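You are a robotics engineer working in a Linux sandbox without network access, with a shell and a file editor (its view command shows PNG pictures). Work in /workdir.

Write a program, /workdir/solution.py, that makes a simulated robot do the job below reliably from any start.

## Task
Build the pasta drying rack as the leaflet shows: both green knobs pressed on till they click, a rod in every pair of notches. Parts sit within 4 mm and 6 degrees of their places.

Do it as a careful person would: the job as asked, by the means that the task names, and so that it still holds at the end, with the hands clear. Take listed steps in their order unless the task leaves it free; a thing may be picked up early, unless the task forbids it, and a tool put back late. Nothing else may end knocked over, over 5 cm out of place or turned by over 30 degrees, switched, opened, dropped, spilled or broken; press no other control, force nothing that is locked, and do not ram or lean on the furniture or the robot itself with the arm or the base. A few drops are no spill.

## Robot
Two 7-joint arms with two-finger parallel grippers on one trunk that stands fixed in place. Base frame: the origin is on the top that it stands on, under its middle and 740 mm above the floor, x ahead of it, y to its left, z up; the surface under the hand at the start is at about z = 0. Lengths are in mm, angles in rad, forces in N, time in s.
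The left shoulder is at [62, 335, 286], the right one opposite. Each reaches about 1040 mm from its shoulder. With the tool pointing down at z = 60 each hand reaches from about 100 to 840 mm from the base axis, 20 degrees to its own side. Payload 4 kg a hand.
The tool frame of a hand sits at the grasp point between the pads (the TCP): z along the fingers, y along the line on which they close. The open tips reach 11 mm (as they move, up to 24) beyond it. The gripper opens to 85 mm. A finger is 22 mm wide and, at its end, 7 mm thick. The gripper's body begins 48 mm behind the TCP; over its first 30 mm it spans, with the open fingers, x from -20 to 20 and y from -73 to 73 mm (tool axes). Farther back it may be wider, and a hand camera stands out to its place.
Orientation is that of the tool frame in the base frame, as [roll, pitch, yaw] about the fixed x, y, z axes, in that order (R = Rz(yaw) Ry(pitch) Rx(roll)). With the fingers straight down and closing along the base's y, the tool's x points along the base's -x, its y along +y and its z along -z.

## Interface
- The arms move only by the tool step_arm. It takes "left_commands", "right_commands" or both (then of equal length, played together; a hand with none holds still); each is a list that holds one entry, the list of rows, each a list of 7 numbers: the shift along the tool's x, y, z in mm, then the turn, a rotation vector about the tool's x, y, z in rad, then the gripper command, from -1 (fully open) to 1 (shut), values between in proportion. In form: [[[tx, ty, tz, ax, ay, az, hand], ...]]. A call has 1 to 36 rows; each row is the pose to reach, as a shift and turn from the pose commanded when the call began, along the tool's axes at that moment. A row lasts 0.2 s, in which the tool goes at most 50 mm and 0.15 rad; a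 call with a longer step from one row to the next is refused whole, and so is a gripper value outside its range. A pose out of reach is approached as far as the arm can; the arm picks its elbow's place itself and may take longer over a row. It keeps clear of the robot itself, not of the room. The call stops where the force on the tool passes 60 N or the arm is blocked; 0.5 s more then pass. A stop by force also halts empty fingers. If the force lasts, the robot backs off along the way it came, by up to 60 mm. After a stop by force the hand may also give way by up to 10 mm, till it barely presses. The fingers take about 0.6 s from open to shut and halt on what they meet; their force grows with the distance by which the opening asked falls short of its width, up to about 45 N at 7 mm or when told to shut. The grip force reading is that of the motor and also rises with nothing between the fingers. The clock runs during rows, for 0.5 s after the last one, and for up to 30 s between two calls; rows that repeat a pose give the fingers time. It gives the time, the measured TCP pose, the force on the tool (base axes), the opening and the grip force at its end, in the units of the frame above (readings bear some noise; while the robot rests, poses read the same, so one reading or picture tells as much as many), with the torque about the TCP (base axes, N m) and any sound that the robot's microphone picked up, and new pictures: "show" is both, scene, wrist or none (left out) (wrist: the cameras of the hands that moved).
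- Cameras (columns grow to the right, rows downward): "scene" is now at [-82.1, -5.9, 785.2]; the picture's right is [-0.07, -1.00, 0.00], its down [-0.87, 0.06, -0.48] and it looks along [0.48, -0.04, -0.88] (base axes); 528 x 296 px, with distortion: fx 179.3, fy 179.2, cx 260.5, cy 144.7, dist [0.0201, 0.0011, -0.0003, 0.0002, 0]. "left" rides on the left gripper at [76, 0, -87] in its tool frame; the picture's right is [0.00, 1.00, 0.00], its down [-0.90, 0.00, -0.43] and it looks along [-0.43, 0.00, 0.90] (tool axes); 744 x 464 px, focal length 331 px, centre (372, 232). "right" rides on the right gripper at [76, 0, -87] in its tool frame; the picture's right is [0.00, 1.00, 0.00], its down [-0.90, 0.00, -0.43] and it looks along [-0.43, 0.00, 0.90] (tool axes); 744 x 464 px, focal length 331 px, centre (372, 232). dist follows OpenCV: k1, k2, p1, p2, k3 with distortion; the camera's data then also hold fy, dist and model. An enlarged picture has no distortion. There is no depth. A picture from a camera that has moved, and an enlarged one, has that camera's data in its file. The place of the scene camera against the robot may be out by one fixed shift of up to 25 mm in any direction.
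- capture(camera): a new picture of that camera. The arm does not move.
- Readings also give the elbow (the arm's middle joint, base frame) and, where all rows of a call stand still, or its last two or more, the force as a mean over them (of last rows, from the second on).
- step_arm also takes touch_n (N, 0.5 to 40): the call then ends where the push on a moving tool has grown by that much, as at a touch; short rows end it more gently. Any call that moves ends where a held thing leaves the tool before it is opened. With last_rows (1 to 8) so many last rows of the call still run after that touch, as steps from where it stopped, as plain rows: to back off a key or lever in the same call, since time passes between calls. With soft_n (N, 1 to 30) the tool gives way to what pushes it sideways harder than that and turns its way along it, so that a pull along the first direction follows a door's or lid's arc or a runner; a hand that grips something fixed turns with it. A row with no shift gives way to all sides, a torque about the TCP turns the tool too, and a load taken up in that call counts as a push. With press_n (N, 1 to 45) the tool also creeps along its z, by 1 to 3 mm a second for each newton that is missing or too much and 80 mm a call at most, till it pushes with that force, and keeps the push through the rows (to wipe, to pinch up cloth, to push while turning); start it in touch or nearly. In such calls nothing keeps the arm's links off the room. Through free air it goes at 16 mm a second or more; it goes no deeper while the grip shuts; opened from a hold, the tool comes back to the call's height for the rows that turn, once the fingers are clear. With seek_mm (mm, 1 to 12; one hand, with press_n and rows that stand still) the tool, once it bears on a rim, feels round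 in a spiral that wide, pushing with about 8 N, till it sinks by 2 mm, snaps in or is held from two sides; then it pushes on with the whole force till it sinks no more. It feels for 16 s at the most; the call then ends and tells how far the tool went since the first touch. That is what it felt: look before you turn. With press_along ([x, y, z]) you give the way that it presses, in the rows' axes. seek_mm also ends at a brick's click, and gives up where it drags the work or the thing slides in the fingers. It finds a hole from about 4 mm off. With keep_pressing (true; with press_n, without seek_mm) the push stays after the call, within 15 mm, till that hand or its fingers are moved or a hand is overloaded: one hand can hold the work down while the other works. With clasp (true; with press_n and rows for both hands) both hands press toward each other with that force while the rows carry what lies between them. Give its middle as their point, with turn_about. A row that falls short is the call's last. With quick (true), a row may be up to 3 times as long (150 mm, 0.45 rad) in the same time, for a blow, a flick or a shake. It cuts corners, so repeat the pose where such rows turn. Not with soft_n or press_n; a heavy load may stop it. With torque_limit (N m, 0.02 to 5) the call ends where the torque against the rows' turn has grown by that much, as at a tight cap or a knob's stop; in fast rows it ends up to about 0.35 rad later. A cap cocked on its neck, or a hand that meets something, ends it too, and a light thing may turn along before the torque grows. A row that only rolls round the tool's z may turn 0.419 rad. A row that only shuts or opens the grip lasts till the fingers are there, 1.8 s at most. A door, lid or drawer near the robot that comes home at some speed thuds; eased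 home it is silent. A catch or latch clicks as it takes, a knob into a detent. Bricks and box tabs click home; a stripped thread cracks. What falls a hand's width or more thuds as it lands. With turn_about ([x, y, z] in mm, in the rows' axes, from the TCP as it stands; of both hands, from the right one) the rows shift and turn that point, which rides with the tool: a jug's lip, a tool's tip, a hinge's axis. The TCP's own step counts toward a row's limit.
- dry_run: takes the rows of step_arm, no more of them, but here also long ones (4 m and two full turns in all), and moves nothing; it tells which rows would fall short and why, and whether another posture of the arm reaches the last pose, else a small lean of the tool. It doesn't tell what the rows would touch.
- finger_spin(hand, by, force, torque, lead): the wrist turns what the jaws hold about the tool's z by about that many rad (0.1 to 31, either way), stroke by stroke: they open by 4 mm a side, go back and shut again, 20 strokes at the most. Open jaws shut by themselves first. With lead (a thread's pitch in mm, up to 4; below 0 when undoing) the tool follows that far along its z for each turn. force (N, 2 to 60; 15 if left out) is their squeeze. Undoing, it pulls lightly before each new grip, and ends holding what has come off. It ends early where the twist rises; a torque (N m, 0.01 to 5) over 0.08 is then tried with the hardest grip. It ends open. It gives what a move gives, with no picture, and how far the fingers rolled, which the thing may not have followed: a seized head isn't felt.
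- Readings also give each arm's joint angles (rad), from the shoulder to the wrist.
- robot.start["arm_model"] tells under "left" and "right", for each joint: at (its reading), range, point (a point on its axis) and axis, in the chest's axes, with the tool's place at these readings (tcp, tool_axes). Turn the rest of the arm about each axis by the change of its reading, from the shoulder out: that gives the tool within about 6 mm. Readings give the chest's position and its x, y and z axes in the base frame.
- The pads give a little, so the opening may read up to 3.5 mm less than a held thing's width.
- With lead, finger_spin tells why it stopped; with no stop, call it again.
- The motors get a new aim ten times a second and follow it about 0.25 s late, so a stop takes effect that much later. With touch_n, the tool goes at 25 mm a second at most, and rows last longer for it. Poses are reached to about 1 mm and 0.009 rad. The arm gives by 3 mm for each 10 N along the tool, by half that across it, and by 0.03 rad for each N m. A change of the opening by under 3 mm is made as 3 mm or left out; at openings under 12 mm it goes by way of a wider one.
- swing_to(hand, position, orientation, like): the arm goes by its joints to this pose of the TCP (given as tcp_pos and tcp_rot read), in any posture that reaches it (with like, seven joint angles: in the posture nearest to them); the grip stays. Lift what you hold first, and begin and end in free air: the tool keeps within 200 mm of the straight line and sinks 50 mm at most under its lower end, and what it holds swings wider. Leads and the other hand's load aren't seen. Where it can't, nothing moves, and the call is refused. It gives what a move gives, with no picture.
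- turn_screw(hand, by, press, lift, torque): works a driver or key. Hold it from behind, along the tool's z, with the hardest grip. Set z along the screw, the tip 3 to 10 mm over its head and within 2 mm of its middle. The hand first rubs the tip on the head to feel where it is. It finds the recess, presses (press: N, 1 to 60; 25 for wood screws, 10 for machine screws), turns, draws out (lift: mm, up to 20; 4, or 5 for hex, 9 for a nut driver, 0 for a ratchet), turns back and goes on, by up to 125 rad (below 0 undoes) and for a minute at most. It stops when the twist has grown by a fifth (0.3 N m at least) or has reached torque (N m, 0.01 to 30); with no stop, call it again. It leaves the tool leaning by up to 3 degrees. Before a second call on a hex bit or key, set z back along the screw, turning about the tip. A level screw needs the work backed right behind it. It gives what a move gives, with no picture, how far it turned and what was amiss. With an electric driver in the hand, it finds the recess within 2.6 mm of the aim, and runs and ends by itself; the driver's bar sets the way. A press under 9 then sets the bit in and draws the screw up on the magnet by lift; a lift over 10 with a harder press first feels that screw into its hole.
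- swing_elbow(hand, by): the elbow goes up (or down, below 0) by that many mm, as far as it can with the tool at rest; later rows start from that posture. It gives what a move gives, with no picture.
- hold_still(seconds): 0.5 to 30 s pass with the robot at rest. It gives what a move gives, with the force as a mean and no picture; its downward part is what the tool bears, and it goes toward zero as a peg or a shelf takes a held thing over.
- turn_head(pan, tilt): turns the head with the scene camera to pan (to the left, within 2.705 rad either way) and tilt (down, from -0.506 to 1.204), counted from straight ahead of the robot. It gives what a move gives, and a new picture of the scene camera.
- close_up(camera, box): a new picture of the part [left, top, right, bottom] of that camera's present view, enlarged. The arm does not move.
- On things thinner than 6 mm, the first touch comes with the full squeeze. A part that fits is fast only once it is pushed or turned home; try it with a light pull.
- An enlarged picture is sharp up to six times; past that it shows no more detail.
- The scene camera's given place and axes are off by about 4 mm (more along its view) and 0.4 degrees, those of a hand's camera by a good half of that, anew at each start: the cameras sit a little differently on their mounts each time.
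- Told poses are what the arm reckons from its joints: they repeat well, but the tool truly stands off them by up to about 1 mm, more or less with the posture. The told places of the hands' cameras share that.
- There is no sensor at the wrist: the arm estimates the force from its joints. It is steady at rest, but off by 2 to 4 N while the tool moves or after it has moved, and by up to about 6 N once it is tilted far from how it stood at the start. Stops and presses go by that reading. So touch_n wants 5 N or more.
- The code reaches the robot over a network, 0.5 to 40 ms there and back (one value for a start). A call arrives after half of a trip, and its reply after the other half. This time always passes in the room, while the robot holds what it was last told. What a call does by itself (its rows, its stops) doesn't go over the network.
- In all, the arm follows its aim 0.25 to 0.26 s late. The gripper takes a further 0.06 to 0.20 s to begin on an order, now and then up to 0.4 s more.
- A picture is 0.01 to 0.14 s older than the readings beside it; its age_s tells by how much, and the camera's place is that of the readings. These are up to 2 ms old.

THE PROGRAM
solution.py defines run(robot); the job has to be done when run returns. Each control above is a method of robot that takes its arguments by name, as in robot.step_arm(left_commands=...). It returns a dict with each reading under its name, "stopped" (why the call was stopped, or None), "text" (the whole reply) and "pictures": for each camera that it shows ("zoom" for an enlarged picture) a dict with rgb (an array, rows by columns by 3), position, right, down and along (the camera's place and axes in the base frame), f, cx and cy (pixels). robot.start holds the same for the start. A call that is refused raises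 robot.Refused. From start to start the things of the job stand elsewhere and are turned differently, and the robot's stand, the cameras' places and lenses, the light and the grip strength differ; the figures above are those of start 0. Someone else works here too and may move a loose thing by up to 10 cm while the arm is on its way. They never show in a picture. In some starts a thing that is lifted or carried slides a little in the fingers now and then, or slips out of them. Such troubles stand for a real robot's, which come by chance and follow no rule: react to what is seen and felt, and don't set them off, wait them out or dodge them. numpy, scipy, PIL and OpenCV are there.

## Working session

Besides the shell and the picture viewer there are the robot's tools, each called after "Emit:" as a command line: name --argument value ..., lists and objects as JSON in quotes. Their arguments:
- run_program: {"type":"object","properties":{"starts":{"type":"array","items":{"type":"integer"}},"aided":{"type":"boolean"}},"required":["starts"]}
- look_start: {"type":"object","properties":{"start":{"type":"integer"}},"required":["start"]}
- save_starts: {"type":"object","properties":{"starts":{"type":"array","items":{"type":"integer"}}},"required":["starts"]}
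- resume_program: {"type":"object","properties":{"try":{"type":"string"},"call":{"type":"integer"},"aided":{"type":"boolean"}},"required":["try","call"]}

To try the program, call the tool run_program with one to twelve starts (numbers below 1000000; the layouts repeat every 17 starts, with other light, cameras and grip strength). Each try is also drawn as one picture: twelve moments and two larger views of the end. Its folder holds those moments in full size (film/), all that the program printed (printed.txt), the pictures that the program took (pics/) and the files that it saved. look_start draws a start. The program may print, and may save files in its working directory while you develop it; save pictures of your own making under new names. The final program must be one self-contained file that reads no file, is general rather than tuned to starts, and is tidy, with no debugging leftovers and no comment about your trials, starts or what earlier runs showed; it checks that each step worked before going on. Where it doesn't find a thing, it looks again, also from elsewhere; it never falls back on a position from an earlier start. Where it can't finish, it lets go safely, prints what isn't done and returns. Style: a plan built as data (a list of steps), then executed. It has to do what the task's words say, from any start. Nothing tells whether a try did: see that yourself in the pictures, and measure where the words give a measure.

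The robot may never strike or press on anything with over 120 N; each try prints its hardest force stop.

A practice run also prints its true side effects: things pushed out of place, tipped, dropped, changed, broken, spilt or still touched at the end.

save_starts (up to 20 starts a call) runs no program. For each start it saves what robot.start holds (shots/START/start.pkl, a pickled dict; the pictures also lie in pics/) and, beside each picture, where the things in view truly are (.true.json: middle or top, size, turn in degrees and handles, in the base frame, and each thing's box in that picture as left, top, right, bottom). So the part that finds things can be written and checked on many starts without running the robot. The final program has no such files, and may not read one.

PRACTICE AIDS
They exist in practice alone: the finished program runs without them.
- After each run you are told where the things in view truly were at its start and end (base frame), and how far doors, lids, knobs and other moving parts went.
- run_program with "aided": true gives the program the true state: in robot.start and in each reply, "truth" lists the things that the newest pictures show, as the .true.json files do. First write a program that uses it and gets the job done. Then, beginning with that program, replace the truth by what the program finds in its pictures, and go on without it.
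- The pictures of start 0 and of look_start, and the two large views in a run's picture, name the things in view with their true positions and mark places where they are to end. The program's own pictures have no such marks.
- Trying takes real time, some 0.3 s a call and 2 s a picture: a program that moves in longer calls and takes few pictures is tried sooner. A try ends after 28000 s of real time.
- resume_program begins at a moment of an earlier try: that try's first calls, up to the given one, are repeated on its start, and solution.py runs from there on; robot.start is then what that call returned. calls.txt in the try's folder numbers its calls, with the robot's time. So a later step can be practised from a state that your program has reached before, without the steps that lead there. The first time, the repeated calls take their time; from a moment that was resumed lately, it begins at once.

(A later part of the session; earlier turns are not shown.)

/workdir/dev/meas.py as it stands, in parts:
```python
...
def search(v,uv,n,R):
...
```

Emit:
run_program --starts '[123,124,125,126,127,128,129,130,131,132]'

```text
start 123: the program ran to its end; ended at 1356 s after 878 calls; force stops 0; side effects: none; picture: runs/032_start123/film.png
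truly, at the start (base frame, mm): marble rack base middle [345.0, -35.0, 26.0], turned -101.0 degrees; rack post middle [465.0, 368.0, 133.0], turned -94.0 degrees; notched arm middle [199.0, 294.0, 20.0], turned 149.0 degrees; rack post middle [460.0, 294.0, 133.0], turned -94.0 degrees; notched arm middle [304.0, 284.0, 21.0], turned -4.0 degrees; tie bar middle [380.0, 326.0, 14.0], turned 77.0 degrees; drying rod middle [195.0, -342.0, 26.0], turned 167.0 degrees; drying rod middle [234.0, -351.0, 26.0], turned 167.0 degrees; drying rod middle [273.0, -361.0, 26.0], turned 167.0 degrees; drying rod middle [312.0, -370.0, 26.0], turned 167.0 degrees; drying rod middle [351.0, -379.0, 26.0], turned 167.0 degrees; drying rod middle [390.0, -388.0, 26.0], turned 167.0 degrees; green knob middle [384.0, 152.0, 21.0], turned 63.0 degrees; green knob middle [485.0, -141.0, 13.0], turned 0.0 degrees; drying rack leaflet middle [626.0, -25.0, 133.0], turned -90.0 degrees; rod board middle [316.0, -371.0, 13.0], turned -103.0 degrees
truly, at the end (base frame, mm): marble rack base middle [345.0, -35.0, 26.0], turned -101.0 degrees; rack post middle [365.0, 68.0, 147.0], turned -101.0 degrees; notched arm middle [365.0, 68.0, 235.0], turned -101.0 degrees; rack post middle [325.0, -138.0, 147.0], turned -101.0 degrees; notched arm middle [325.0, -138.0, 235.0], turned -101.0 degrees; tie bar middle [345.0, -35.0, 254.0], turned 79.0 degrees; drying rod middle [419.0, -49.0, 244.0], turned -11.0 degrees; drying rod middle [272.0, -21.0, 244.0], turned 169.0 degrees; drying rod middle [453.0, -57.0, 244.0], turned -11.0 degrees; drying rod middle [237.0, -15.0, 244.0], turned -11.0 degrees; drying rod middle [306.0, -27.0, 244.0], turned 169.0 degrees; drying rod middle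 [384.0, -43.0, 244.0], turned 169.0 degrees; green knob middle [325.0, -138.0, 274.0], turned -47.0 degrees; green knob middle [365.0, 68.0, 274.0], turned 129.0 degrees
Setback: the part has slipped.
Setback: the part has slipped.
Setback: the part has slipped.
The rack is built.

start 124: the program ran to its end; ended at 1186 s after 774 calls; force stops 0; side effects: none; picture: runs/032_start124/film.png
truly, at the start (base frame, mm): marble rack base middle [313.0, 39.0, 26.0], turned -146.0 degrees; rack post middle [463.0, 423.0, 133.0], turned -92.0 degrees; notched arm middle [240.0, 333.0, 21.0], turned -2.0 degrees; rack post middle [461.0, 348.0, 133.0], turned -92.0 degrees; notched arm middle [305.0, 332.0, 21.0], turned -2.0 degrees; tie bar middle [400.0, 348.0, 14.0], turned 98.0 degrees; drying rod middle [184.0, -343.0, 26.0], turned -163.0 degrees; drying rod middle [223.0, -331.0, 26.0], turned -163.0 degrees; drying rod middle [261.0, -319.0, 26.0], turned -163.0 degrees; drying rod middle [299.0, -308.0, 26.0], turned -163.0 degrees; drying rod middle [337.0, -296.0, 26.0], turned -163.0 degrees; drying rod middle [376.0, -284.0, 26.0], turned -163.0 degrees; green knob middle [485.0, 223.0, 21.0], turned 39.0 degrees; green knob middle [492.0, 114.0, 13.0], turned 168.0 degrees; drying rack leaflet middle [630.0, 20.0, 133.0], turned -90.0 degrees; post board middle [355.0, 330.0, 13.0], turned -92.0 degrees
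truly, at the end (base frame, mm): marble rack base middle [313.0, 39.0, 26.0], turned -146.0 degrees; rack post middle [400.0, 97.0, 147.0], turned -146.0 degrees; notched arm middle [226.0, -20.0, 235.0], turned 34.0 degrees; rack post middle [226.0, -20.0, 147.0], turned -146.0 degrees; notched arm middle [400.0, 97.0, 235.0], turned -146.0 degrees; tie bar middle [313.0, 39.0, 254.0], turned 34.0 degrees; drying rod middle [251.0, 130.0, 244.0], turned 124.0 degrees; drying rod middle [270.0, 100.0, 244.0], turned 124.0 degrees; drying rod middle [373.0, -53.0, 244.0], turned -56.0 degrees; drying rod middle [354.0, -24.0, 244.0], turned 124.0 degrees; drying rod middle [290.0, 72.0, 244.0], turned -56.0 degrees; drying rod middle [334.0, 5.0, 244.0], turned 124.0 degrees; green knob middle [226.0, -20.0, 274.0], turned -9.0 degrees; green knob middle [400.0, 97.0, 274.0], turned 159.0 degrees
Setback: the part has slipped.
Setback: the fingers met something.
Setback: the part has slipped.
The rack is built.

start 125: the program ran to its end; ended at 1467 s after 924 calls; force stops 0; side effects: none; picture: runs/032_start125/film.png
truly, at the start (base frame, mm): marble rack base middle [326.0, 45.0, 26.0], turned 171.0 degrees; rack post middle [466.0, 445.0, 133.0], turned -88.0 degrees; notched arm middle [249.0, 343.0, 21.0], turned 2.0 degrees; rack post middle [468.0, 370.0, 133.0], turned -88.0 degrees; notched arm middle [314.0, 345.0, 21.0], turned 2.0 degrees; tie bar middle [371.0, 347.0, 14.0], turned -88.0 degrees; drying rod middle [210.0, -284.0, 26.0], turned 172.0 degrees; drying rod middle [250.0, -289.0, 26.0], turned 172.0 degrees; drying rod middle [289.0, -295.0, 26.0], turned 172.0 degrees; drying rod middle [329.0, -300.0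, 26.0], turned 172.0 degrees; drying rod middle [368.0, -305.0, 26.0], turned 172.0 degrees; drying rod middle [408.0, -311.0, 26.0], turned 172.0 degrees; green knob middle [56.0, 87.0, 13.0], turned -38.0 degrees; green knob middle [409.0, 487.0, 21.0], turned 111.0 degrees; post board middle [364.0, 347.0, 13.0], turned -88.0 degrees; drying rack leaflet middle [630.0, 20.0, 133.0], turned -90.0 degrees
truly, at the end (base frame, mm): marble rack base middle [326.0, 45.0, 26.0], turned 171.0 degrees; rack post middle [430.0, 29.0, 147.0], turned 171.0 degrees; notched arm middle [431.0, 29.0, 235.0], turned -9.0 degrees; rack post middle [223.0, 61.0, 147.0], turned -99.0 degrees; notched arm middle [223.0, 62.0, 235.0], turned -9.0 degrees; tie bar middle [326.0, 45.0, 254.0], turned 171.0 degrees; drying rod middle [316.0, -29.0, 244.0], turned -99.0 degrees; drying rod middle [338.0, 120.0, 244.0], turned 81.0 degrees; drying rod middle [321.0, 6.0, 244.0], turned -99.0 degrees; drying rod middle [332.0, 85.0, 244.0], turned 81.0 degrees; drying rod middle [344.0, 154.0, 244.0], turned -99.0 degrees; drying rod middle [309.0, -63.0, 244.0], turned 81.0 degrees; green knob middle [223.0, 61.0, 274.0], turned -58.0 degrees; green knob middle [430.0, 29.0, 274.0], turned -12.0 degrees
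Setback: the part has slipped.
Setback: the part has slipped.
Setback: the part has slipped.
Setback: the rod isn't where it was.
The rack is built.

start 126: the program ran to its end; ended at 1341 s after 853 calls; force stops 0; side effects: none; picture: runs/032_start126/film.png
truly, at the start (base frame, mm): marble rack base middle [306.0, 28.0, 26.0], turned 178.0 degrees; rack post middle [425.0, 442.0, 133.0], turned -88.0 degrees; notched arm middle [208.0, 340.0, 21.0], turned 2.0 degrees; rack post middle [428.0, 367.0, 133.0], turned -88.0 degrees; notched arm middle [310.0, 377.0, 21.0], turned 1.0 degrees; tie bar middle [366.0, 339.0, 14.0], turned 95.0 degrees; drying rod middle [197.0, -292.0, 26.0], turned 161.0 degrees; drying rod middle [235.0, -305.0, 26.0], turned 161.0 degrees; drying rod middle [273.0, -318.0, 26.0], turned 161.0 degrees; drying rod middle [310.0, -331.0, 26.0], turned 161.0 degrees; drying rod middle [348.0, -344.0, 26.0], turned 161.0 degrees; drying rod middle [386.0, -357.0, 26.0], turned 161.0 degrees; green knob middle [425.0, 157.0, 13.0], turned 136.0 degrees; green knob middle [525.0, 295.0, 13.0], turned 41.0 degrees; drying rack leaflet middle [630.0, 20.0, 133.0], turned -90.0 degrees; rod board middle [314.0, -333.0, 13.0], turned -109.0 degrees
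truly, at the end (base frame, mm): marble rack base middle [306.0, 28.0, 26.0], turned 178.0 degrees; rack post middle [201.0, 31.0, 147.0], turned 178.0 degrees; notched arm middle [411.0, 24.0, 235.0], turned -1.0 degrees; rack post middle [411.0, 24.0, 147.0], turned -2.0 degrees; notched arm middle [201.0, 31.0, 235.0], turned -2.0 degrees; tie bar middle [306.0, 27.0, 254.0], turned -2.0 degrees; drying rod middle [304.0, -83.0, 244.0], turned -92.0 degrees; drying rod middle [304.0, -47.0, 244.0], turned -92.0 degrees; drying rod middle [309.0, 137.0, 244.0], turned 88.0 degrees; drying rod middle [305.0, -13.0, 244.0], turned -92.0 degrees; drying rod middle [308.0, 102.0, 244.0], turned -91.0 degrees; drying rod middle [308.0, 67.0, 244.0], turned -92.0 degrees; green knob middle [201.0, 31.0, 274.0], turned 55.0 degrees; green knob middle [411.0, 24.0, 274.0], turned -46.0 degrees
Setback: the part has slipped.
Setback: the part has slipped.
Setback: the part has slipped.
Setback: the part has slipped.
The rack is built.

start 127: the program ran to its end; ended at 1654 s after 1027 calls; force stops 0; side effects: none; picture: runs/032_start127/film.png
truly, at the start (base frame, mm): marble rack base middle [351.0, -9.0, 26.0], turned 12.0 degrees; rack post middle [444.0, 459.0, 133.0], turned -85.0 degrees; notched arm middle [405.0, 483.0, 21.0], turned 0.0 degrees; rack post middle [450.0, 384.0, 133.0], turned -85.0 degrees; notched arm middle [297.0, 352.0, 21.0], turned 5.0 degrees; tie bar middle [354.0, 357.0, 14.0], turned -85.0 degrees; drying rod middle [180.0, -286.0, 26.0], turned -176.0 degrees; drying rod middle [219.0, -283.0, 26.0], turned -176.0 degrees; drying rod middle [259.0, -280.0, 26.0], turned -176.0 degrees; drying rod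 middle [299.0, -278.0, 26.0], turned -176.0 degrees; drying rod middle [339.0, -275.0, 26.0], turned -176.0 degrees; drying rod middle [379.0, -272.0, 26.0], turned -176.0 degrees; green knob middle [297.0, 141.0, 13.0], turned 90.0 degrees; green knob middle [349.0, 149.0, 13.0], turned 68.0 degrees; drying rack leaflet middle [630.0, 20.0, 133.0], turned -90.0 degrees; rod board middle [303.0, -277.0, 13.0], turned -86.0 degrees
truly, at the end (base frame, mm): marble rack base middle [351.0, -9.0, 26.0], turned 12.0 degrees; rack post middle [454.0, 13.0, 147.0], turned -168.0 degrees; notched arm middle [454.0, 13.0, 235.0], turned 12.0 degrees; rack post middle [248.0, -31.0, 147.0], turned -168.0 degrees; notched arm middle [248.0, -30.0, 235.0], turned 12.0 degrees; tie bar middle [351.0, -8.0, 254.0], turned -168.0 degrees; drying rod middle [373.0, -117.0, 244.0], turned -78.0 degrees; drying rod middle [335.0, 65.0, 244.0], turned 102.0 degrees; drying rod middle [342.0, 31.0, 244.0], turned 102.0 degrees; drying rod middle [327.0, 98.0, 244.0], turned 102.0 degrees; drying rod middle [365.0, -82.0, 244.0], turned -78.0 degrees; drying rod middle [358.0, -48.0, 244.0], turned -78.0 degrees; green knob middle [454.0, 13.0, 274.0], turned 19.0 degrees; green knob middle [248.0, -31.0, 274.0], turned 46.0 degrees
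Setback: the part has slipped.
Setback: the part has slipped.
Setback: the part has slipped.
Setback: the part has slipped.
Setback: the rod wasn't caught.
The rack is built.

start 128: the program ran to its end; ended at 1572 s after 967 calls; force stops 0; side effects: none; picture: runs/032_start128/film.png
truly, at the start (base frame, mm): marble rack base middle [290.0, 1.0, 26.0], turned -175.0 degrees; rack post middle [455.0, 425.0, 133.0], turned -90.0 degrees; notched arm middle [193.0, 216.0, 20.0], turned 22.0 degrees; rack post middle [455.0, 350.0, 133.0], turned -90.0 degrees; notched arm middle [300.0, 330.0, 21.0], turned 0.0 degrees; tie bar middle [367.0, 371.0, 14.0], turned -98.0 degrees; drying rod middle [177.0, -266.0, 26.0], turned -176.0 degrees; drying rod middle [217.0, -263.0, 26.0], turned -176.0 degrees; drying rod middle [257.0, -260.0, 26.0], turned -176.0 degrees; drying rod middle [297.0, -257.0, 26.0], turned -176.0 degrees; drying rod middle [337.0, -254.0, 26.0], turned -176.0 degrees; drying rod middle [377.0, -251.0, 26.0], turned -176.0 degrees; green knob middle [424.0, 232.0, 21.0], turned -174.0 degrees; green knob middle [530.0, 346.0, 13.0], turned -54.0 degrees; drying rack leaflet middle [622.0, 14.0, 133.0], turned -92.0 degrees; rod board middle [301.0, -257.0, 13.0], turned -86.0 degrees
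truly, at the end (base frame, mm): marble rack base middle [290.0, 1.0, 26.0], turned -175.0 degrees; rack post middle [394.0, 11.0, 147.0], turned -85.0 degrees; notched arm middle [185.0, -8.0, 235.0], turned 5.0 degrees; rack post middle [185.0, -9.0, 147.0], turned -175.0 degrees; notched arm middle [394.0, 11.0, 235.0], turned 5.0 degrees; tie bar middle [290.0, 1.0, 254.0], turned 5.0 degrees; drying rod middle [280.0, 111.0, 244.0], turned 95.0 degrees; drying rod middle [286.0, 41.0, 244.0], turned 95.0 degrees; drying rod middle [294.0, -38.0, 244.0], turned 95.0 degrees; drying rod middle [284.0, 76.0, 244.0], turned 95.0 degrees; drying rod middle [299.0, -108.0, 244.0], turned 95.0 degrees; drying rod middle [297.0, -74.0, 244.0], turned -85.0 degrees; green knob middle [185.0, -9.0, 274.0], turned -127.0 degrees; green knob middle [394.0, 11.0, 274.0], turned -148.0 degrees
Setback: the part has slipped.
Setback: the part has slipped.
Setback: the part has slipped.
Setback: the rod wasn't caught.
Setback: the rod wasn't caught.
Setback: the rod wasn't caught.
The rack is built.

start 129: the program ran to its end; ended at 1460 s after 985 calls; force stops 0; side effects: none; picture: runs/032_start129/film.png
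truly, at the start (base frame, mm): marble rack base middle [269.0, -74.0, 26.0], turned 179.0 degrees; rack post middle [406.0, 326.0, 133.0], turned -92.0 degrees; notched arm middle [159.0, 324.0, 21.0], turned 170.0 degrees; rack post middle [403.0, 251.0, 133.0], turned -92.0 degrees; notched arm middle [247.0, 237.0, 21.0], turned -2.0 degrees; tie bar middle [304.0, 235.0, 14.0], turned -92.0 degrees; drying rod middle [176.0, -369.0, 26.0], turned 174.0 degrees; drying rod middle [216.0, -374.0, 26.0], turned 174.0 degrees; drying rod middle [256.0, -378.0, 26.0], turned 174.0 degrees; drying rod middle [295.0, -383.0, 26.0], turned 174.0 degrees; drying rod middle [335.0, -387.0, 26.0], turned 174.0 degrees; drying rod middle [375.0, -392.0, 26.0], turned 174.0 degrees; green knob middle [455.0, 92.0, 12.0], turned -127.0 degrees; green knob middle [331.0, 35.0, 13.0], turned -92.0 degrees; drying rack leaflet middle [580.0, -80.0, 133.0], turned -90.0 degrees; fresh pasta sheet middle [555.0, -440.0, 28.0], its own corners [[489.0, -345.0, 26.0], [489.0, -535.0, 27.0], [619.0, -532.0, 27.0], [619.0, -348.0, 27.0]], 100% lying open
truly, at the end (base frame, mm): marble rack base middle [269.0, -74.0, 26.0], turned 179.0 degrees; rack post middle [374.0, -76.0, 147.0], turned -91.0 degrees; notched arm middle [164.0, -72.0, 235.0], turned 179.0 degrees; rack post middle [164.0, -72.0, 147.0], turned 179.0 degrees; notched arm middle [374.0, -76.0, 235.0], turned 179.0 degrees; tie bar middle [269.0, -74.0, 254.0], turned -1.0 degrees; drying rod middle [267.0, -184.0, 244.0], turned 89.0 degrees; drying rod middle [271.0, 1.0, 244.0], turned -91.0 degrees; drying rod middle [271.0, 36.0, 244.0], turned -91.0 degrees; drying rod middle [267.0, -149.0, 244.0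], turned -91.0 degrees; drying rod middle [269.0, -115.0, 244.0], turned -91.0 degrees; drying rod middle [270.0, -34.0, 244.0], turned -91.0 degrees; green knob middle [164.0, -72.0, 274.0], turned -85.0 degrees; green knob middle [374.0, -76.0, 274.0], turned -44.0 degrees
Setback: the part has slipped.
Setback: the part has slipped.
Setback: the knob isn't seen in the fingers.
Setback: the part has slipped.
The rack is built.

start 130: the program ran to its end; ended at 1935 s after 1191 calls; force stops 0; side effects: none; picture: runs/032_start130/film.png
truly, at the start (base frame, mm): marble rack base middle [305.0, -83.0, 26.0], turned -79.0 degrees; rack post middle [451.0, 329.0, 133.0], turned -92.0 degrees; notched arm middle [180.0, 353.0, 13.0], turned -8.0 degrees; rack post middle [448.0, 254.0, 133.0], turned -92.0 degrees; notched arm middle [292.0, 239.0, 21.0], turned -2.0 degrees; tie bar middle [349.0, 237.0, 14.0], turned -92.0 degrees; drying rod middle [198.0, -405.0, 26.0], turned 180.0 degrees; drying rod middle [238.0, -405.0, 26.0], turned 180.0 degrees; drying rod middle [278.0, -405.0, 26.0], turned 180.0 degrees; drying rod middle [318.0, -405.0, 26.0], turned 180.0 degrees; drying rod middle [358.0, -406.0, 26.0], turned 180.0 degrees; drying rod middle [398.0, -406.0, 26.0], turned 180.0 degrees; green knob middle [385.0, 134.0, 21.0], turned -81.0 degrees; green knob middle [474.0, -2.0, 13.0], turned -78.0 degrees; fresh pasta sheet middle [605.0, -440.0, 28.0], its own corners [[539.0, -344.0, 26.0], [540.0, -535.0, 27.0], [669.0, -531.0, 27.0], [669.0, -347.0, 27.0]], 100% lying open; pasta board middle [605.0, -440.0, 14.0], turned -90.0 degrees
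truly, at the end (base frame, mm): marble rack base middle [305.0, -83.0, 26.0], turned -79.0 degrees; rack post middle [285.0, 20.0, 147.0], turned 102.0 degrees; notched arm middle [285.0, 20.0, 235.0], turned 102.0 degrees; rack post middle [326.0, -186.0, 147.0], turned -169.0 degrees; notched arm middle [326.0, -186.0, 235.0], turned -79.0 degrees; tie bar middle [305.0, -84.0, 254.0], turned -78.0 degrees; drying rod middle [413.0, -62.0, 244.0], turned 11.0 degrees; drying rod middle [232.0, -98.0, 244.0], turned 11.0 degrees; drying rod middle [379.0, -68.0, 244.0], turned -169.0 degrees; drying rod middle [376.0, -60.0, 6.0], turned 10.0 degrees; drying rod middle [267.0, -90.0, 244.0], turned -169.0 degrees; drying rod middle [345.0, -75.0, 244.0], turned -169.0 degrees; green knob middle [326.0, -186.0, 274.0], turned 64.0 degrees; green knob middle [285.0, 20.0, 274.0], turned -69.0 degrees; drying rack leaflet middle [631.0, -69.0, 133.0], turned -90.0 degrees; post board middle [342.0, 237.0, 13.0], turned -92.0 degrees
Setback: the part has slipped.
Setback: the part has slipped.
Setback: the post isn't where it was.
Setback: the part has slipped.
Setback: no rod is seen that can be taken to its seat.
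Setback: no rod is seen that can be taken to its seat.
Setback: no rod is seen that can be taken to its seat.
Setback: no rod is seen that can be taken to its seat.
Setback: no rod is seen that can be taken to its seat.
Setback: no rod is seen that can be taken to its seat.
Setback: no rod is seen that can be taken to its seat.
Setback: no rod is seen that can be taken to its seat.
cut off

start 131: the program ran to its end; ended at 1635 s after 987 calls; force stops 0; side effects: none; picture: runs/032_start131/film.png
truly, at the start (base frame, mm): marble rack base middle [323.0, -30.0, 26.0], turned -168.0 degrees; rack post middle [456.0, 455.0, 133.0], turned -87.0 degrees; notched arm middle [222.0, 319.0, 21.0], turned -164.0 degrees; rack post middle [460.0, 380.0, 133.0], turned -87.0 degrees; notched arm middle [307.0, 351.0, 21.0], turned 3.0 degrees; tie bar middle [364.0, 354.0, 14.0], turned -87.0 degrees; drying rod middle [199.0, -338.0, 26.0], turned -170.0 degrees; drying rod middle [238.0, -331.0, 26.0], turned -170.0 degrees; drying rod middle [278.0, -324.0, 26.0], turned -170.0 degrees; drying rod middle [317.0, -317.0, 26.0], turned -170.0 degrees; drying rod middle [356.0, -310.0, 26.0], turned -170.0 degrees; drying rod middle [396.0, -302.0, 26.0], turned -170.0 degrees; green knob middle [362.0, 132.0, 13.0], turned 18.0 degrees; green knob middle [419.0, 357.0, 21.0], turned 169.0 degrees; drying rack leaflet middle [630.0, 20.0, 133.0], turned -90.0 degrees; rod board middle [321.0, -316.0, 13.0], turned -80.0 degrees
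truly, at the end (base frame, mm): marble rack base middle [323.0, -30.0, 26.0], turned -168.0 degrees; rack post middle [425.0, -8.0, 147.0], turned -168.0 degrees; notched arm middle [425.0, -8.0, 235.0], turned -168.0 degrees; rack post middle [220.0, -52.0, 147.0], turned -168.0 degrees; notched arm middle [220.0, -52.0, 235.0], turned 12.0 degrees; tie bar middle [323.0, -29.0, 254.0], turned -168.0 degrees; drying rod middle [345.0, -137.0, 244.0], turned 102.0 degrees; drying rod middle [306.0, 44.0, 244.0], turned -78.0 degrees; drying rod middle [337.0, -104.0, 244.0], turned 102.0 degrees; drying rod middle [312.0, 9.0, 244.0], turned -78.0 degrees; drying rod middle [299.0, 78.0, 244.0], turned 102.0 degrees; drying rod middle [330.0, -69.0, 244.0], turned -78.0 degrees; green knob middle [425.0, -8.0, 274.0], turned 88.0 degrees; green knob middle [220.0, -52.0, 274.0], turned -10.0 degrees
Setback: the part has slipped.
Setback: the part has slipped.
Setback: the part has slipped.
Setback: the part has slipped.
Setback: the part has slipped.
Setback: the rod wasn't caught.
The rack is built.

start 132: the program ran to its end; ended at 1357 s after 841 calls; force stops 0; side effects: none; picture: runs/032_start132/film.png
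truly, at the start (base frame, mm): marble rack base middle [351.0, -40.0, 26.0], turned -90.0 degrees; rack post middle [455.0, 375.0, 133.0], turned -90.0 degrees; notched arm middle [120.0, 116.0, 13.0], turned 175.0 degrees; rack post middle [455.0, 300.0, 133.0], turned -90.0 degrees; notched arm middle [304.0, 249.0, 21.0], turned 178.0 degrees; tie bar middle [383.0, 277.0, 14.0], turned -78.0 degrees; drying rod middle [182.0, -379.0, 26.0], turned 177.0 degrees; drying rod middle [222.0, -382.0, 26.0], turned 177.0 degrees; drying rod middle [262.0, -384.0, 26.0], turned 177.0 degrees; drying rod middle [302.0, -386.0, 26.0], turned 177.0 degrees; drying rod middle [342.0, -388.0, 26.0], turned 177.0 degrees; drying rod middle [382.0, -390.0, 26.0], turned 177.0 degrees; green knob middle [515.0, 429.0, 13.0], turned 164.0 degrees; green knob middle [499.0, 362.0, 21.0], turned -117.0 degrees; post board middle [350.0, 280.0, 13.0], turned -90.0 degrees; drying rack leaflet middle [623.0, -5.0, 133.0], turned -92.0 degrees
truly, at the end (base frame, mm): marble rack base middle [351.0, -40.0, 26.0], turned -90.0 degrees; rack post middle [351.0, 65.0, 147.0], turned 0.0 degrees; notched arm middle [351.0, 65.0, 235.0], turned 90.0 degrees; rack post middle [351.0, -145.0, 147.0], turned -90.0 degrees; notched arm middle [351.0, -145.0, 235.0], turned 90.0 degrees; tie bar middle [352.0, -40.0, 254.0], turned -90.0 degrees; drying rod middle [461.0, -40.0, 244.0], turned 0.0 degrees; drying rod middle [276.0, -39.0, 244.0], turned 180.0 degrees; drying rod middle [426.0, -40.0, 244.0], turned 0.0 degrees; drying rod middle [311.0, -39.0, 244.0], turned 180.0 degrees; drying rod middle [391.0, -40.0, 244.0], turned 0.0 degrees; drying rod middle [241.0, -39.0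, 244.0], turned 0.0 degrees; green knob middle [351.0, -145.0, 274.0], turned 107.0 degrees; green knob middle [351.0, 65.0, 274.0], turned 158.0 degrees
Setback: the part has slipped.
Setback: the part has slipped.
Setback: the part has slipped.
Setback: the part has slipped.
The rack is built.
```

```bash
cd /workdir && grep -n "DROP\|TROUBLE\|STEP\|choice" runs/032_start130/log.txt | cut -c1-190 | sed 's/ \+/ /g' | sed -n 1,80p; grep "things" runs/032_start130/log.txt | tail -9 | sed 's/ \+/ /g' | grep -o "^\[[0-9. ]*\]\|rod[^r]*rpy[^]]*\]" | tr '\n' ' ' | cut -c1-2500; ls runs/032_start130/state*
```

```text
24:[ 140.2] STEP post 1 cpu 32
25:[ 140.2] DROP plan {'knob 1': 4.4776822172972945, 'post 2': 1.0371028403604572, 'rod 3': 2.975342874642474}
26:[ 140.2] choice left cost 0.1 thing [449. 254. 133.] grasp (0, 190) lean 0.0 tool [448.5 253.7 213.4] rpy[-179.9 -0. -92.7] setdown False q [ 0.21 0.1 0. 1.72 -0. 1.32 1.4
34:[ 182.7] STEP post 2 cpu 34
35:[ 182.7] choice left cost 0.1 thing [452. 328. 132.] grasp (0, 190) lean 0.0 tool [451.6 328.3 212.4] rpy[180. 0.1 -92.3] setdown False q [-0. 0.09 0. 1.73 0. 1.32 1.61]
38:[ 200.4] DROPPED post 2 [359.7 108.4 291.3] rpy[ 179.1 1.2 -148.1]
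39:[ 202.1] TROUBLE Trouble('the part has slipped') ['_carry_out:2417', 'carry_out:2270', '_insert2:2421', 'insert:2189', 'sight:2165', 'travel:1421']
60:[ 278.4] STEP post 2 cpu 110
61:[ 278.4] choice right cost 0.4 thing [399. 169. 133.] grasp (0, 190) lean 0.0 tool [398.9 168.6 213.3] rpy[179.9 0. 48.9] setdown False q [ 0.89 0.75 0. 0.72 0. 1.68 -0.04]
70:[ 353.1] STEP arm 1 cpu 112
71:[ 353.1] choice right cost 1.0 thing [293. 239. 21.] grasp (57, 13) lean 0 tool [291.5 182.4 37.1] rpy[-180. 0.1 88. ] setdown False q [1.23 0.7 0. 1.38 0. 1.06 0.31]
81:[ 390.0] STEP arm 2 cpu 115
82:[ 390.0] choice left cost 6.0 thing [181. 354. 14.] grasp (92, 13) lean 0.35 tool [194.1 450.7 29.3] rpy[179.9 -20.2 -97.8] setdown False q [-1.57 0.55 -0.92 2.16 0.24 0.91 2.21]
91:[ 430.4] STEP tie bar cpu 117
92:[ 430.4] choice right cost 0.1 thing [351. 237. 14.] grasp (-30, 6) lean 0.0 tool [351.7 267.4 35. ] rpy[180. 0.2 88. ] setdown False q [1.19 0.95 0. 0.87 0. 1.32 0.35]
104:[ 479.7] STEP knob 1 cpu 119
105:[ 479.7] choice right cost 1.5 thing [386. 134. 21.] grasp (0, 20) lean 0.0 tool [385.5 134.3 38.5] rpy[180. 0. 106.3] setdown False q [0.91 0.84 0. 1.1 0. 1.2 0.95]
113:[ 507.4] DROPPED knob 1 [ 327.1 -185.4 330.1] rpy[-179.7 0.4 101.6]
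114:[ 509.1] TROUBLE Trouble('the part has slipped') ['_carry_out:2417', 'carry_out:2270', '_insert2:2421', 'insert:2193', 'move:1110']
139:[ 589.2] STEP knob 1 cpu 144
140:[ 589.2] choice right cost 4.3 thing [ 336. -178. 273.] grasp (0, 20) lean 0.0 tool [ 335.8 -178.1 290.1] rpy[180. 0. 84.2] setdown False q [ 0.42 0.1 0. 1.47 -0. 1.57 
166:[ 679.1] TROUBLE Trouble("the post isn't where it was") ['_carry_out:2417', 'carry_out:2270', '_insert2:2421', 'insert:2189', 'sight:2173', 'measure_mates:2155']
197:[ 778.4] STEP knob 1 cpu 174
198:[ 778.4] choice right cost 2.8 thing [441. -76. 13.] grasp (0, 20) lean 0.0 tool [441.4 -76.1 30.3] rpy[180. -0. 51.7] setdown False q [ 0.69 0.52 0. 1.77 -0. 0.85 0.21]
210:[ 847.8] STEP knob 2 cpu 178
211:[ 847.8] choice left cost 2.4 thing [475. -2. 13.] grasp (0, 20) lean 0.0 tool [475.3 -2.2 30.4] rpy[ 180. 0. -102.1] setdown False q [ 0.63 0.78 -0. 1.25 0. 1.11 1.1
223:[ 893.6] STEP rod 1 cpu 180
224:[ 893.6] choice right cost 3.7 thing [ 400. -404. 31.] grasp (-50, 0) lean 0.0 tool [ 400.6 -354.3 43.6] rpy[180. 0.1 89.3] setdown False q [-0.06 0.4 0. 1.93 0. 0.81
234:[ 937.1] STEP rod 2 cpu 184
235:[ 937.1] choice right cost 5.5 thing [ 357. -414. 20.] grasp (-50, 0) lean 0.0 tool [ 357.3 -463.2 33.8] rpy[180. -1.6 -90.1] setdown False q [-0.46 0.2 0. 2.29 0.04 0.64
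247:[ 985.4] STEP rod 3 cpu 193
248:[ 985.4] choice right cost 6.2 thing [ 318. -402. 23.] grasp (-50, 0) lean 0.0 tool [ 317.5 -451.8 35.7] rpy[180. -0.4 -90.4] setdown False q [-0.37 0.3 0. 2.13 0.01 0.71
253:[1008.9] DROPPED rod 3 [510.7 -78.5 445.5] rpy[-157.1 -3.1 -103.4]
254:[1010.8] TROUBLE Trouble('the part has slipped') ['_carry_out:2417', 'carry_out:2270', '_insert2:2421', 'insert:2189', 'sight:2165', 'travel:1421']
275:[1089.3] STEP rod 3 cpu 219
276:[1089.3] choice left cost 17.2 thing [375. -64. 22.] grasp (-115, np.float64(9.063752126622816)) lean -0.6 tool [361.2 59.5 41.8] rpy[-146.5 29.6 119.4] setdown True q [ 0. 0.
279:[1125.8] choice right cost 8.2 thing [ 282. -408. 26.] grasp (-50, 0) lean 0.0 tool [ 280.8 -458.8 36. ] rpy[-180. 2.4 -90.8] setdown False q [-0.5 0.26 0. 2.19 -0.06 0
289:[1174.3] STEP rod 4 cpu 231
290:[1174.3] choice right cost 7.3 thing [ 244. -403. 28.] grasp (-50, 0) lean 0.0 tool [ 246.5 -452.8 40.2] rpy[165.7 -0.1 -90.2] setdown False q [-0.48 0.18 0. 2.29 0.14 0.9 
301:[1227.6] STEP rod 5 cpu 244
302:[1227.6] choice right cost 7.1 thing [ 203. -405. 27.] grasp (-50, 0) lean 0.0 tool [ 205.6 -455.4 38.3] rpy[165.7 0.6 -90.6] setdown False q [-0.42 0.34 0. 2.18 0.12 0.86
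313:[1270.4] STEP rod 6 cpu 251
314:[1270.4] TROUBLE Trouble('no rod is seen that can be taken to its seat') ['_carry_out:2417', 'carry_out:2258', 'approach:2059', 'choose:2004']
332:[1361.9] STEP rod 6 cpu 275
333:[1361.9] TROUBLE Trouble('no rod is seen that can be taken to its seat') ['_carry_out:2417', 'carry_out:2258', 'approach:2059', 'choose:2004']
351:[1454.0] STEP rod 6 cpu 298
352:[1454.0] TROUBLE Trouble('no rod is seen that can be taken to its seat') ['_carry_out:2417', 'carry_out:2258', 'approach:2059', 'choose:2004']
370:[1549.6] STEP rod 6 cpu 318
371:[1549.6] TROUBLE Trouble('no rod is seen that can be taken to its seat') ['_carry_out:2417', 'carry_out:2258', 'approach:2059', 'choose:2004']
389:[1638.2] STEP rod 6 cpu 340
390:[1638.2] TROUBLE Trouble('no rod is seen that can be taken to its seat') ['_carry_out:2417', 'carry_out:2258', 'approach:2059', 'choose:2004']
408:[1732.7] STEP rod 6 cpu 361
409:[1732.7] choice left cost 20.0 thing [375. -67. 21.] grasp (-115, np.float64(9.063752126622816)) lean -0.6 tool [361.8 56.7 41.6] rpy[-146.6 29.5 119.3] setdown True q [ 0.01 0.
412:[1761.8] TROUBLE Trouble('no rod is seen that can be taken to its seat') ['_carry_out:2417', 'carry_out:2258', 'approach:2059', 'choose:2004']
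431:[1844.1] STEP rod 6 cpu 386
432:[1844.1] TROUBLE Trouble('no rod is seen that can be taken to its seat') ['_carry_out:2417', 'carry_out:2258', 'approach:2059', 'choose:2004']
450:[1934.6] STEP rod 6 cpu 409
451:[1934.6] TROUBLE Trouble('no rod is seen that can be taken to its seat') ['_carry_out:2417', 'carry_out:2258', 'approach:2059', 'choose:2004']
[ 778.4] [1089.3] [1361.9] [1454.0] [1549.6] [1638.2] [1732.7] [1844.1] [1934.6] 
runs/032_start130/state_0140.pkl
runs/032_start130/state_0182.pkl
runs/032_start130/state_0202.pkl
runs/032_start130/state_0278.pkl
runs/032_start130/state_0353.pkl
runs/032_start130/state_0390.pkl
runs/032_start130/state_0430.pkl
runs/032_start130/state_0479.pkl
runs/032_start130/state_0509.pkl
runs/032_start130/state_0589.pkl
runs/032_start130/state_0679.pkl
runs/032_start130/state_0778.pkl
runs/032_start130/state_0847.pkl
runs/032_start130/state_0893.pkl
runs/032_start130/state_0937.pkl
runs/032_start130/state_0985.pkl
runs/032_start130/state_1010.pkl
runs/032_start130/state_1089.pkl
runs/032_start130/state_1174.pkl
runs/032_start130/state_1227.pkl
runs/032_start130/state_1270.pkl
runs/032_start130/state_1361.pkl
runs/032_start130/state_1454.pkl
runs/032_start130/state_1549.pkl
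runs/032_start130/state_1638.pkl
runs/032_start130/state_1732.pkl
runs/032_start130/state_1761.pkl
runs/032_start130/state_1844.pkl
runs/032_start130/state_1934.pkl
```

View /workdir/runs/032_start130/film.png

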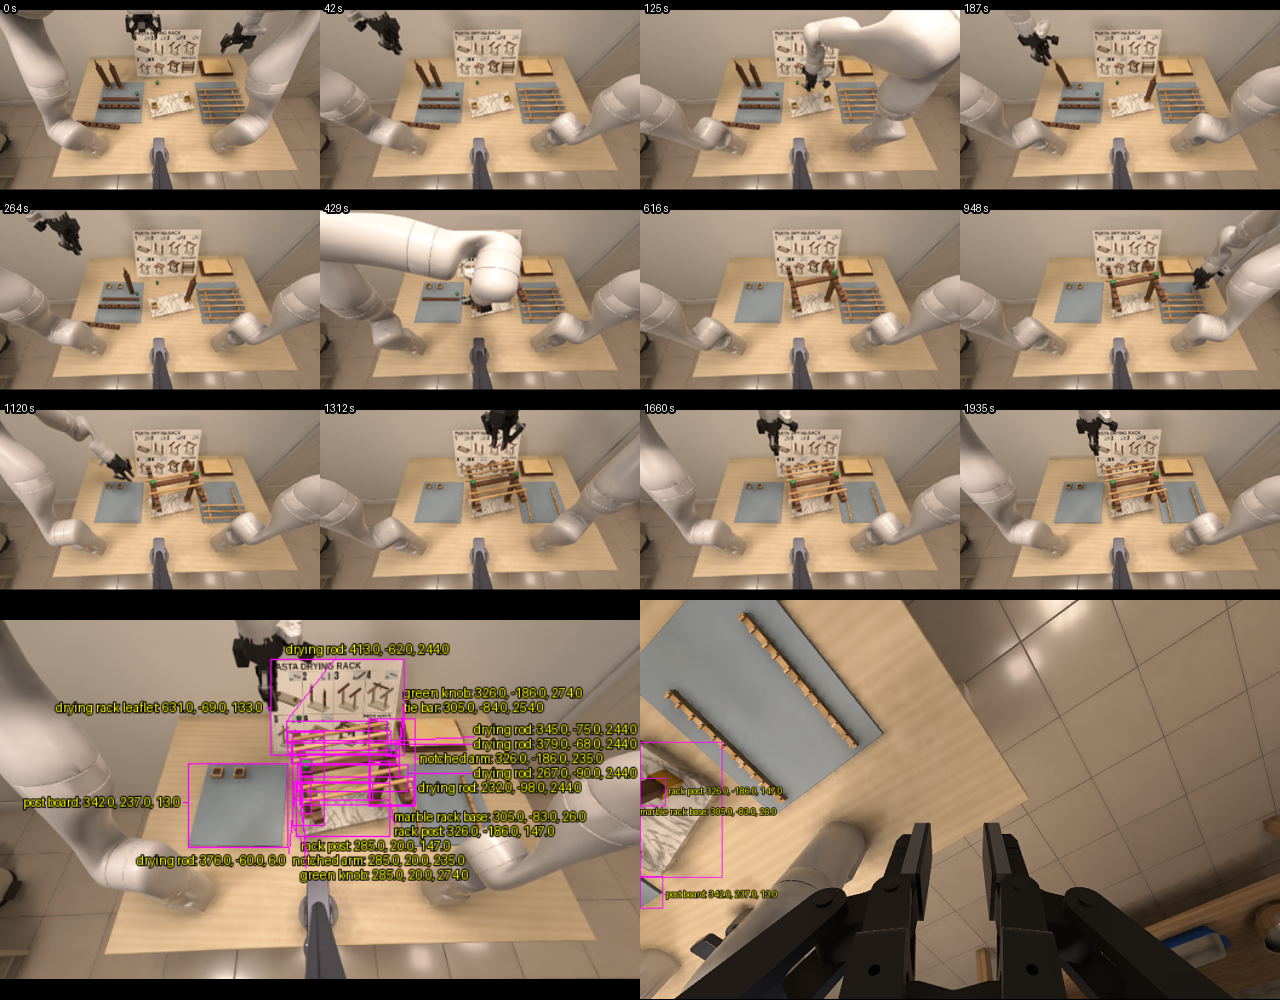

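```bash
cd /workdir && for s in 127 128 131 124 125 129; do echo == $s; python3 - $s <<'E'
import sys,re
L=[re.sub(r'\s+',' ',l) for l in open(f'/workdir/runs/032_start{sys.argv[1]}/log.txt')]
L=[l for l in L if not re.search(' sight |inspect|again|leaflet|things|route',l)]
for i,l in enumerate(L):
    if 'TROUBLE' in l and 'slipped' not in l:
        for x in L[i-3:i+5]: print('  ',x[:200])
        print()
E
done
```

```text
== 127
   [1247.3] STEP rod 6 cpu 254 
   [1247.3] choice right cost 5.9 thing [ 330. -490. 6.] grasp (-70, 0) lean 0 tool [ 400. -490. 25.8] rpy[180. 0. -0.] setdown False q [-0.56 0.44 0. 1.93 -0. 0.77 0.56] 
   [1252.4] fit examine rod [ 330. -491.2 13.5] rpy[ 0. -0.4 179.9] sup 0.82 fill 0.99 found 553 miss 124 len 677 #134 moved [-0. 1.2 7.5] rpy[ 0. -0.4 -0.1] 
   [1262.8] TROUBLE Trouble("the rod wasn't caught") ['_carry_out:2417', 'carry_out:2263', 'seize:2094'] 
   [1346.0] STEP rod 6 cpu 275 
   [1346.0] choice right cost 8.6 thing [ 331. -500. 8.] grasp (-70, 0) lean 0 tool [ 261. -499.8 27.7] rpy[-180. 0.2 179.8] setdown False q [-0.55 0.14 0. 2.41 -0. 0.59 -2.59] 
   [1377.5] fit examine rod [ 329.3 -502.6 3.9] rpy[-0. 0.3 -0.1] sup 0.73 fill 1.00 found 528 miss 202 len 729 #148 moved [-1.8 -2.6 -4.3] rpy[0. 0.6 0.1] 
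   [1385.0] fit held rod (1) [ 329.8 -502.8 3.6] rpy[0.1 0.3 0.2] sup 0.97 fill 1.00 found 146 miss 6 len 152 #149 moved [ 0.7 -0.1 -0.3] rpy[-0. -0.2 0.2] grip [-70.7 -0.1 20.5] rpy[180. 0.2 179.8] 

== 128
   [ 975.1] choice right cost 5.2 thing [ 469. -337. 6.] grasp (-50, 0) lean 0 tool [ 467.3 -286.7 25.5] rpy[180. -0.1 91.8] setdown False q [ 0.09 0.55 0. 1.73 -0. 0.86 1.51] 
   [ 992.3] fit examine rod [ 467.9 -336.3 6. ] rpy[-0. 0.2 91.9] sup 0.92 fill 0.92 found 730 miss 65 len 795 #119 moved [0.4 1. 0.4] rpy[-0. 0.3 0. ] 
   [ 997.2] reply right [ 466.2 -285.7 31.9] rpy[-179.8 0. 91.6] w 23.9 F [0.6 0.4 1. ] ["stopped in row 2 (right hand): the force on the tool changed by as much as was asked; the commanded pose now lies
   [1003.0] TROUBLE Trouble("the rod wasn't caught") ['_carry_out:2417', 'carry_out:2263', 'seize:2094'] 
   [1088.3] STEP rod 5 cpu 164 
   [1088.3] choice right cost 6.3 thing [ 480. -336. 6.] grasp (-50, 0) lean 0 tool [ 481.3 -386.2 24.9] rpy[-180. 0.8 -88.2] setdown False q [-0.17 0.41 0. 2. -0.02 0.74 -1.35] 
   [1119.2] fit examine rod [ 478.8 -336.6 7.9] rpy[-0. -1.2 91.7] sup 0.82 fill 0.94 found 636 miss 148 len 784 #133 moved [-0.6 0.9 2.2] rpy[-0. -0.4 -0.2] 
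   [1125.7] reply right [ 479.4 -387.8 31.9] rpy[-179.8 1.2 -88.3] w 23.9 F [0.7 0.4 2. ] ["stopped in row 2 (right hand): the force on the tool changed by as much as was asked; the commanded pose now li

   [1088.3] choice right cost 6.3 thing [ 480. -336. 6.] grasp (-50, 0) lean 0 tool [ 481.3 -386.2 24.9] rpy[-180. 0.8 -88.2] setdown False q [-0.17 0.41 0. 2. -0.02 0.74 -1.35] 
   [1119.2] fit examine rod [ 478.8 -336.6 7.9] rpy[-0. -1.2 91.7] sup 0.82 fill 0.94 found 636 miss 148 len 784 #133 moved [-0.6 0.9 2.2] rpy[-0. -0.4 -0.2] 
   [1125.7] reply right [ 479.4 -387.8 31.9] rpy[-179.8 1.2 -88.3] w 23.9 F [0.7 0.4 2. ] ["stopped in row 2 (right hand): the force on the tool changed by as much as was asked; the commanded pose now li
   [1131.3] TROUBLE Trouble("the rod wasn't caught") ['_carry_out:2417', 'carry_out:2263', 'seize:2094'] 
   [1213.1] STEP rod 5 cpu 186 
   [1213.1] choice right cost 0.4 thing [ 486. -336. 5.] grasp (0, 0) lean 0.0 tool [ 486.2 -335.9 37.8] rpy[180. -20.1 91.9] setdown False q [-0.3 0.65 0. 1.58 -0.38 1.06 2.12] 
   [1246.1] fit examine rod [ 484.1 -333.9 3.7] rpy[ 0. 0.7 92.3] sup 0.81 fill 1.00 found 794 miss 184 len 978 #147 moved [ 2.3 2.1 -1.8] rpy[0. 1. 0.4] 
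   [1256.3] STEP rod 5 cpu 188 

   [1256.3] choice right cost 5.8 thing [ 464. -369. 4.] grasp (-50, 0) lean 0 tool [ 462.1 -318.4 22.8] rpy[-180. 0.7 92.3] setdown False q [0.04 0.54 0. 1.76 0.02 0.84 1.56] 
   [1261.6] fit examine rod [ 457.2 -347.6 6.9] rpy[ 0. -0.1 91.9] sup 0.82 fill 0.92 found 714 miss 151 len 865 #148 moved [21.1 6. 3.5] rpy[ 0. -0.9 -0.4] 
   [1273.2] reply right [ 459.3 -398.3 31.8] rpy[179.9 0.1 -88.1] w 25.1 F [0.1 0.1 0.7] ["stopped in row 2 (right hand): the force on the tool changed by as much as was asked; the commanded pose now lie
   [1278.9] TROUBLE Trouble("the rod wasn't caught") ['_carry_out:2417', 'carry_out:2263', 'seize:2094'] 
   [1359.9] STEP rod 5 cpu 211 
   [1359.9] choice right cost 6.9 thing [ 470. -347. 5.] grasp (-70, 0) lean 0 tool [ 468. -277.2 24.7] rpy[180. -0.2 91.6] setdown False q [ 0.11 0.56 0. 1.72 -0. 0.86 1.49] 
   [1393.1] fit examine rod [ 468.4 -347.1 5. ] rpy[-0. -0.6 92. ] sup 0.84 fill 1.00 found 593 miss 112 len 705 #162 moved [0.1 1.6 0.2] rpy[-0. -0.5 0.3] 
   [1400.9] fit held rod (1) [ 469.5 -347.7 5.2] rpy[ 0.3 0.7 -87.9] sup 0.93 fill 0.99 found 140 miss 12 len 152 #163 moved [-0.4 -0. 0.6] rpy[-0. -0.2 0.1] grip [-70.2 -0. 19.4] rpy[180. 0.2 179.9] 

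== 131
   [1121.6] STEP rod 2 cpu 326 
   [1121.6] choice right cost 6.3 thing [ 472. -250. 8.] grasp (-50, 0) lean 0 tool [ 483.9 -298.7 27.1] rpy[-180. 0.8 -76.7] setdown False q [ 0.08 0.58 0. 1.67 -0.02 0.9 -1.4 ] 
   [1161.0] fit examine rod [ 472.4 -249.6 8.6] rpy[ -0. -0.4 103.3] sup 0.85 fill 0.99 found 666 miss 120 len 786 #96 moved [ 0.2 -0.1 0.5] rpy[-0. 0.4 -0.1] 
   [1171.8] TROUBLE Trouble("the rod wasn't caught") ['_carry_out:2417', 'carry_out:2263', 'seize:2094'] 
   [1253.4] STEP rod 2 cpu 352 
   [1253.4] choice right cost 7.6 thing [ 321. -319. 26.] grasp (-50, 0) lean 0.0 tool [ 330.8 -368.1 38.5] rpy[180. 0.1 -78.8] setdown False q [-0.09 0.28 0. 2.15 -0. 0.71 -1.28] 
   [1289.1] fit examine rod [ 321.3 -318.6 27.1] rpy[ 0. 0.4 101.4] sup 1.00 fill 0.76 found 758 miss 3 len 762 #110 moved [ 0.4 -0.3 0.8] rpy[0. 0.5 0.2] 
   [1296.0] fit held rod (1) [ 320.7 -318.6 26.9] rpy[ 0.2 0.3 101.2] sup 1.00 fill 0.69 found 169 miss 0 len 169 #111 moved [-0.4 0.1 -0.2] rpy[ 0. -0.1 -0. ] grip [-49.1 0.1 11.9] rpy[-180. 0.1 -180. ]

== 124
   [ 709.9] choice right cost 7.2 thing [ 267. -346. 27.] grasp (-50, 0) lean 0.0 tool [ 285.1 -392.8 39.2] rpy[165.7 -0.5 -72.8] setdown False q [-0.16 0.2 0. 2.27 0.15 0.9 -1.22] 
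   [ 718.0] fit examine rod [ 267.9 -346.5 25.7] rpy[ 0. 0.5 107.1] sup 0.98 fill 0.60 found 769 miss 19 len 788 #77 moved [-0.6 -0.3 -1.2] rpy[ 0. -0. -0.1] 
   [ 722.4] reply right [ 287.9 -391.8 47.3] rpy[165.6 -0.3 -72.5] w 25.1 F [1.9 0.5 2.8] ["stopped in row 2 (right hand): the force on the tool changed by as much as was asked; the commanded pose now li
   [ 722.4] TROUBLE Trouble('the fingers met something') ['_carry_out:2417', 'carry_out:2263', 'seize:2086'] 
   [ 804.7] STEP rod 4 cpu 136 
   [ 804.7] choice left cost 8.5 thing [ 223. -337. 28.] grasp (-50, 0) lean 0.0 tool [ 207.7 -289. 40.3] rpy[-180. 0.3 107.3] setdown False q [ 1.05 0.97 -0.54 0.94 0.45 1.33 2.92] 
   [ 831.1] fit examine rod [ 222.4 -336.9 26.7] rpy[ 0. -0.1 107.2] sup 0.98 fill 0.92 found 762 miss 14 len 776 #91 moved [-0.1 0.3 -1.6] rpy[ 0. -0.4 -0.2] 
   [ 838.7] fit held rod (1) [ 221.8 -336.8 28.7] rpy[ -0.1 -0.9 -72.6] sup 1.00 fill 0.95 found 175 miss 0 len 175 #92 moved [-0.6 0.5 1.7] rpy[-0. -1. 0.3] grip [-49.9 0.5 10.4] rpy[180. 1. 179.7] 

== 125
   [1065.6] STEP rod 6 cpu 187 
   [1065.6] choice left cost 2.9 thing [ 420. -199. 29.] grasp (-50, 0) lean 0.0 tool [ 389.5 -234.8 49.4] rpy[-179.8 -9.2 -130.4] setdown False q [ 0.96 0.78 -0. 1.2 -0.17 1.12 1.38] 
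   [1087.8] fit examine rod [ 428.6 -183.2 25.8] rpy[-0.2 9. 47. ] sup 0.04 fill 0.06 found 27 miss 640 len 667 #120 moved [17.6 3.7 -0.7] rpy[ 0.4 -0.2 -2.6] 
   [1087.8] TROUBLE Trouble("the rod isn't where it was") ['_carry_out:2417', 'carry_out:2258', 'approach:2060', 'examine:2053'] 
   [1170.4] STEP rod 6 cpu 209 
   [1170.4] choice right cost 5.8 thing [ 466. -240. 15.] grasp (-50, 0) lean 0 tool [ 491.2 -196.8 34.8] rpy[180. -0.2 59.9] setdown False q [ 0.38 0.46 0. 1.86 -0. 0.82 0.67] 
   [1202.9] fit examine rod [ 466.1 -241.3 15.5] rpy[-0. -0.4 60.2] sup 0.75 fill 0.96 found 594 miss 197 len 791 #134 moved [-1.1 -0.6 0.7] rpy[ 0. -0.2 0.3] 
   [1211.6] fit held rod (1) [ 467.4 -242.2 15.7] rpy[ 0.1 0.1 -119.3] sup 0.99 fill 0.99 found 203 miss 3 len 207 #135 moved [-0.6 1.4 0.3] rpy[ 0. -0.3 0.3] grip [-49.7 1.4 19.4] rpy[-180. 0.3 179.7] 

== 129
   [ 761.4] fit examine knob [363. 453.6 -0.1] rpy[ 0. -0. 116.7] sup 0.97 fill 0.68 found 335 miss 15 len 350 #76 moved [-0.2 2.4 -0.1] rpy[ 0. -0. -3.3] 
   [ 768.4] fit held knob (1) [362.6 455.7 -1.2] rpy[ 0.6 1.1 161.7] sup 0.96 fill 0.80 found 129 miss 5 len 135 #77 moved [ 1.3 -2.4 -1.5] rpy[ 0.3 1.1 -0. ] grip [-2.1 -2.4 32.4] rpy[-179.7 -1.1 -180. 
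   [ 775.5] fit held knob (23) [168. -12.3 306.7] rpy[ 0.6 -18. 88.7] sup 0.67 fill 0.34 found 87 miss 43 len 130 #78 moved [ 2.5 0.3 -4.3] rpy[ 0.2 -18.2 0. ] grip [-4.5 -2.1 36.8] rpy[-179.5 17.1 -179.
   [ 775.5] TROUBLE Trouble("the knob isn't seen in the fingers") ['_carry_out:2417', 'carry_out:2270', '_insert2:2421', 'insert:2189', 'sight:2168', 'measure_grip:2136'] 
   [ 781.4] fit held knob (23) [170.3 -10.3 383.7] rpy[ 0.5 -21.5 88.7] sup 0.74 fill 0.55 found 86 miss 26 len 112 #79 moved [ 3.4 -2.3 12.5] rpy[ 0. -21.6 0.1] grip [-5.8 -4.8 20. ] rpy[-179.7 20.5 -17
   [ 790.2] fit held knob (23) [468.2 419.5 58.8] rpy[ -0.1 20.6 150.3] sup 0.77 fill 0.69 found 98 miss 32 len 130 #80 moved [ 1.3 1.5 -9.1] rpy[-0.3 20.2 -0.1] grip [-10.1 -3.3 28. ] rpy[-179.9 0.3 -18
   [ 790.2] setdown [470. 420. 7.2] rpy[ 0. 0. 150.] 
   [ 872.1] STEP knob 2 cpu 187 
```

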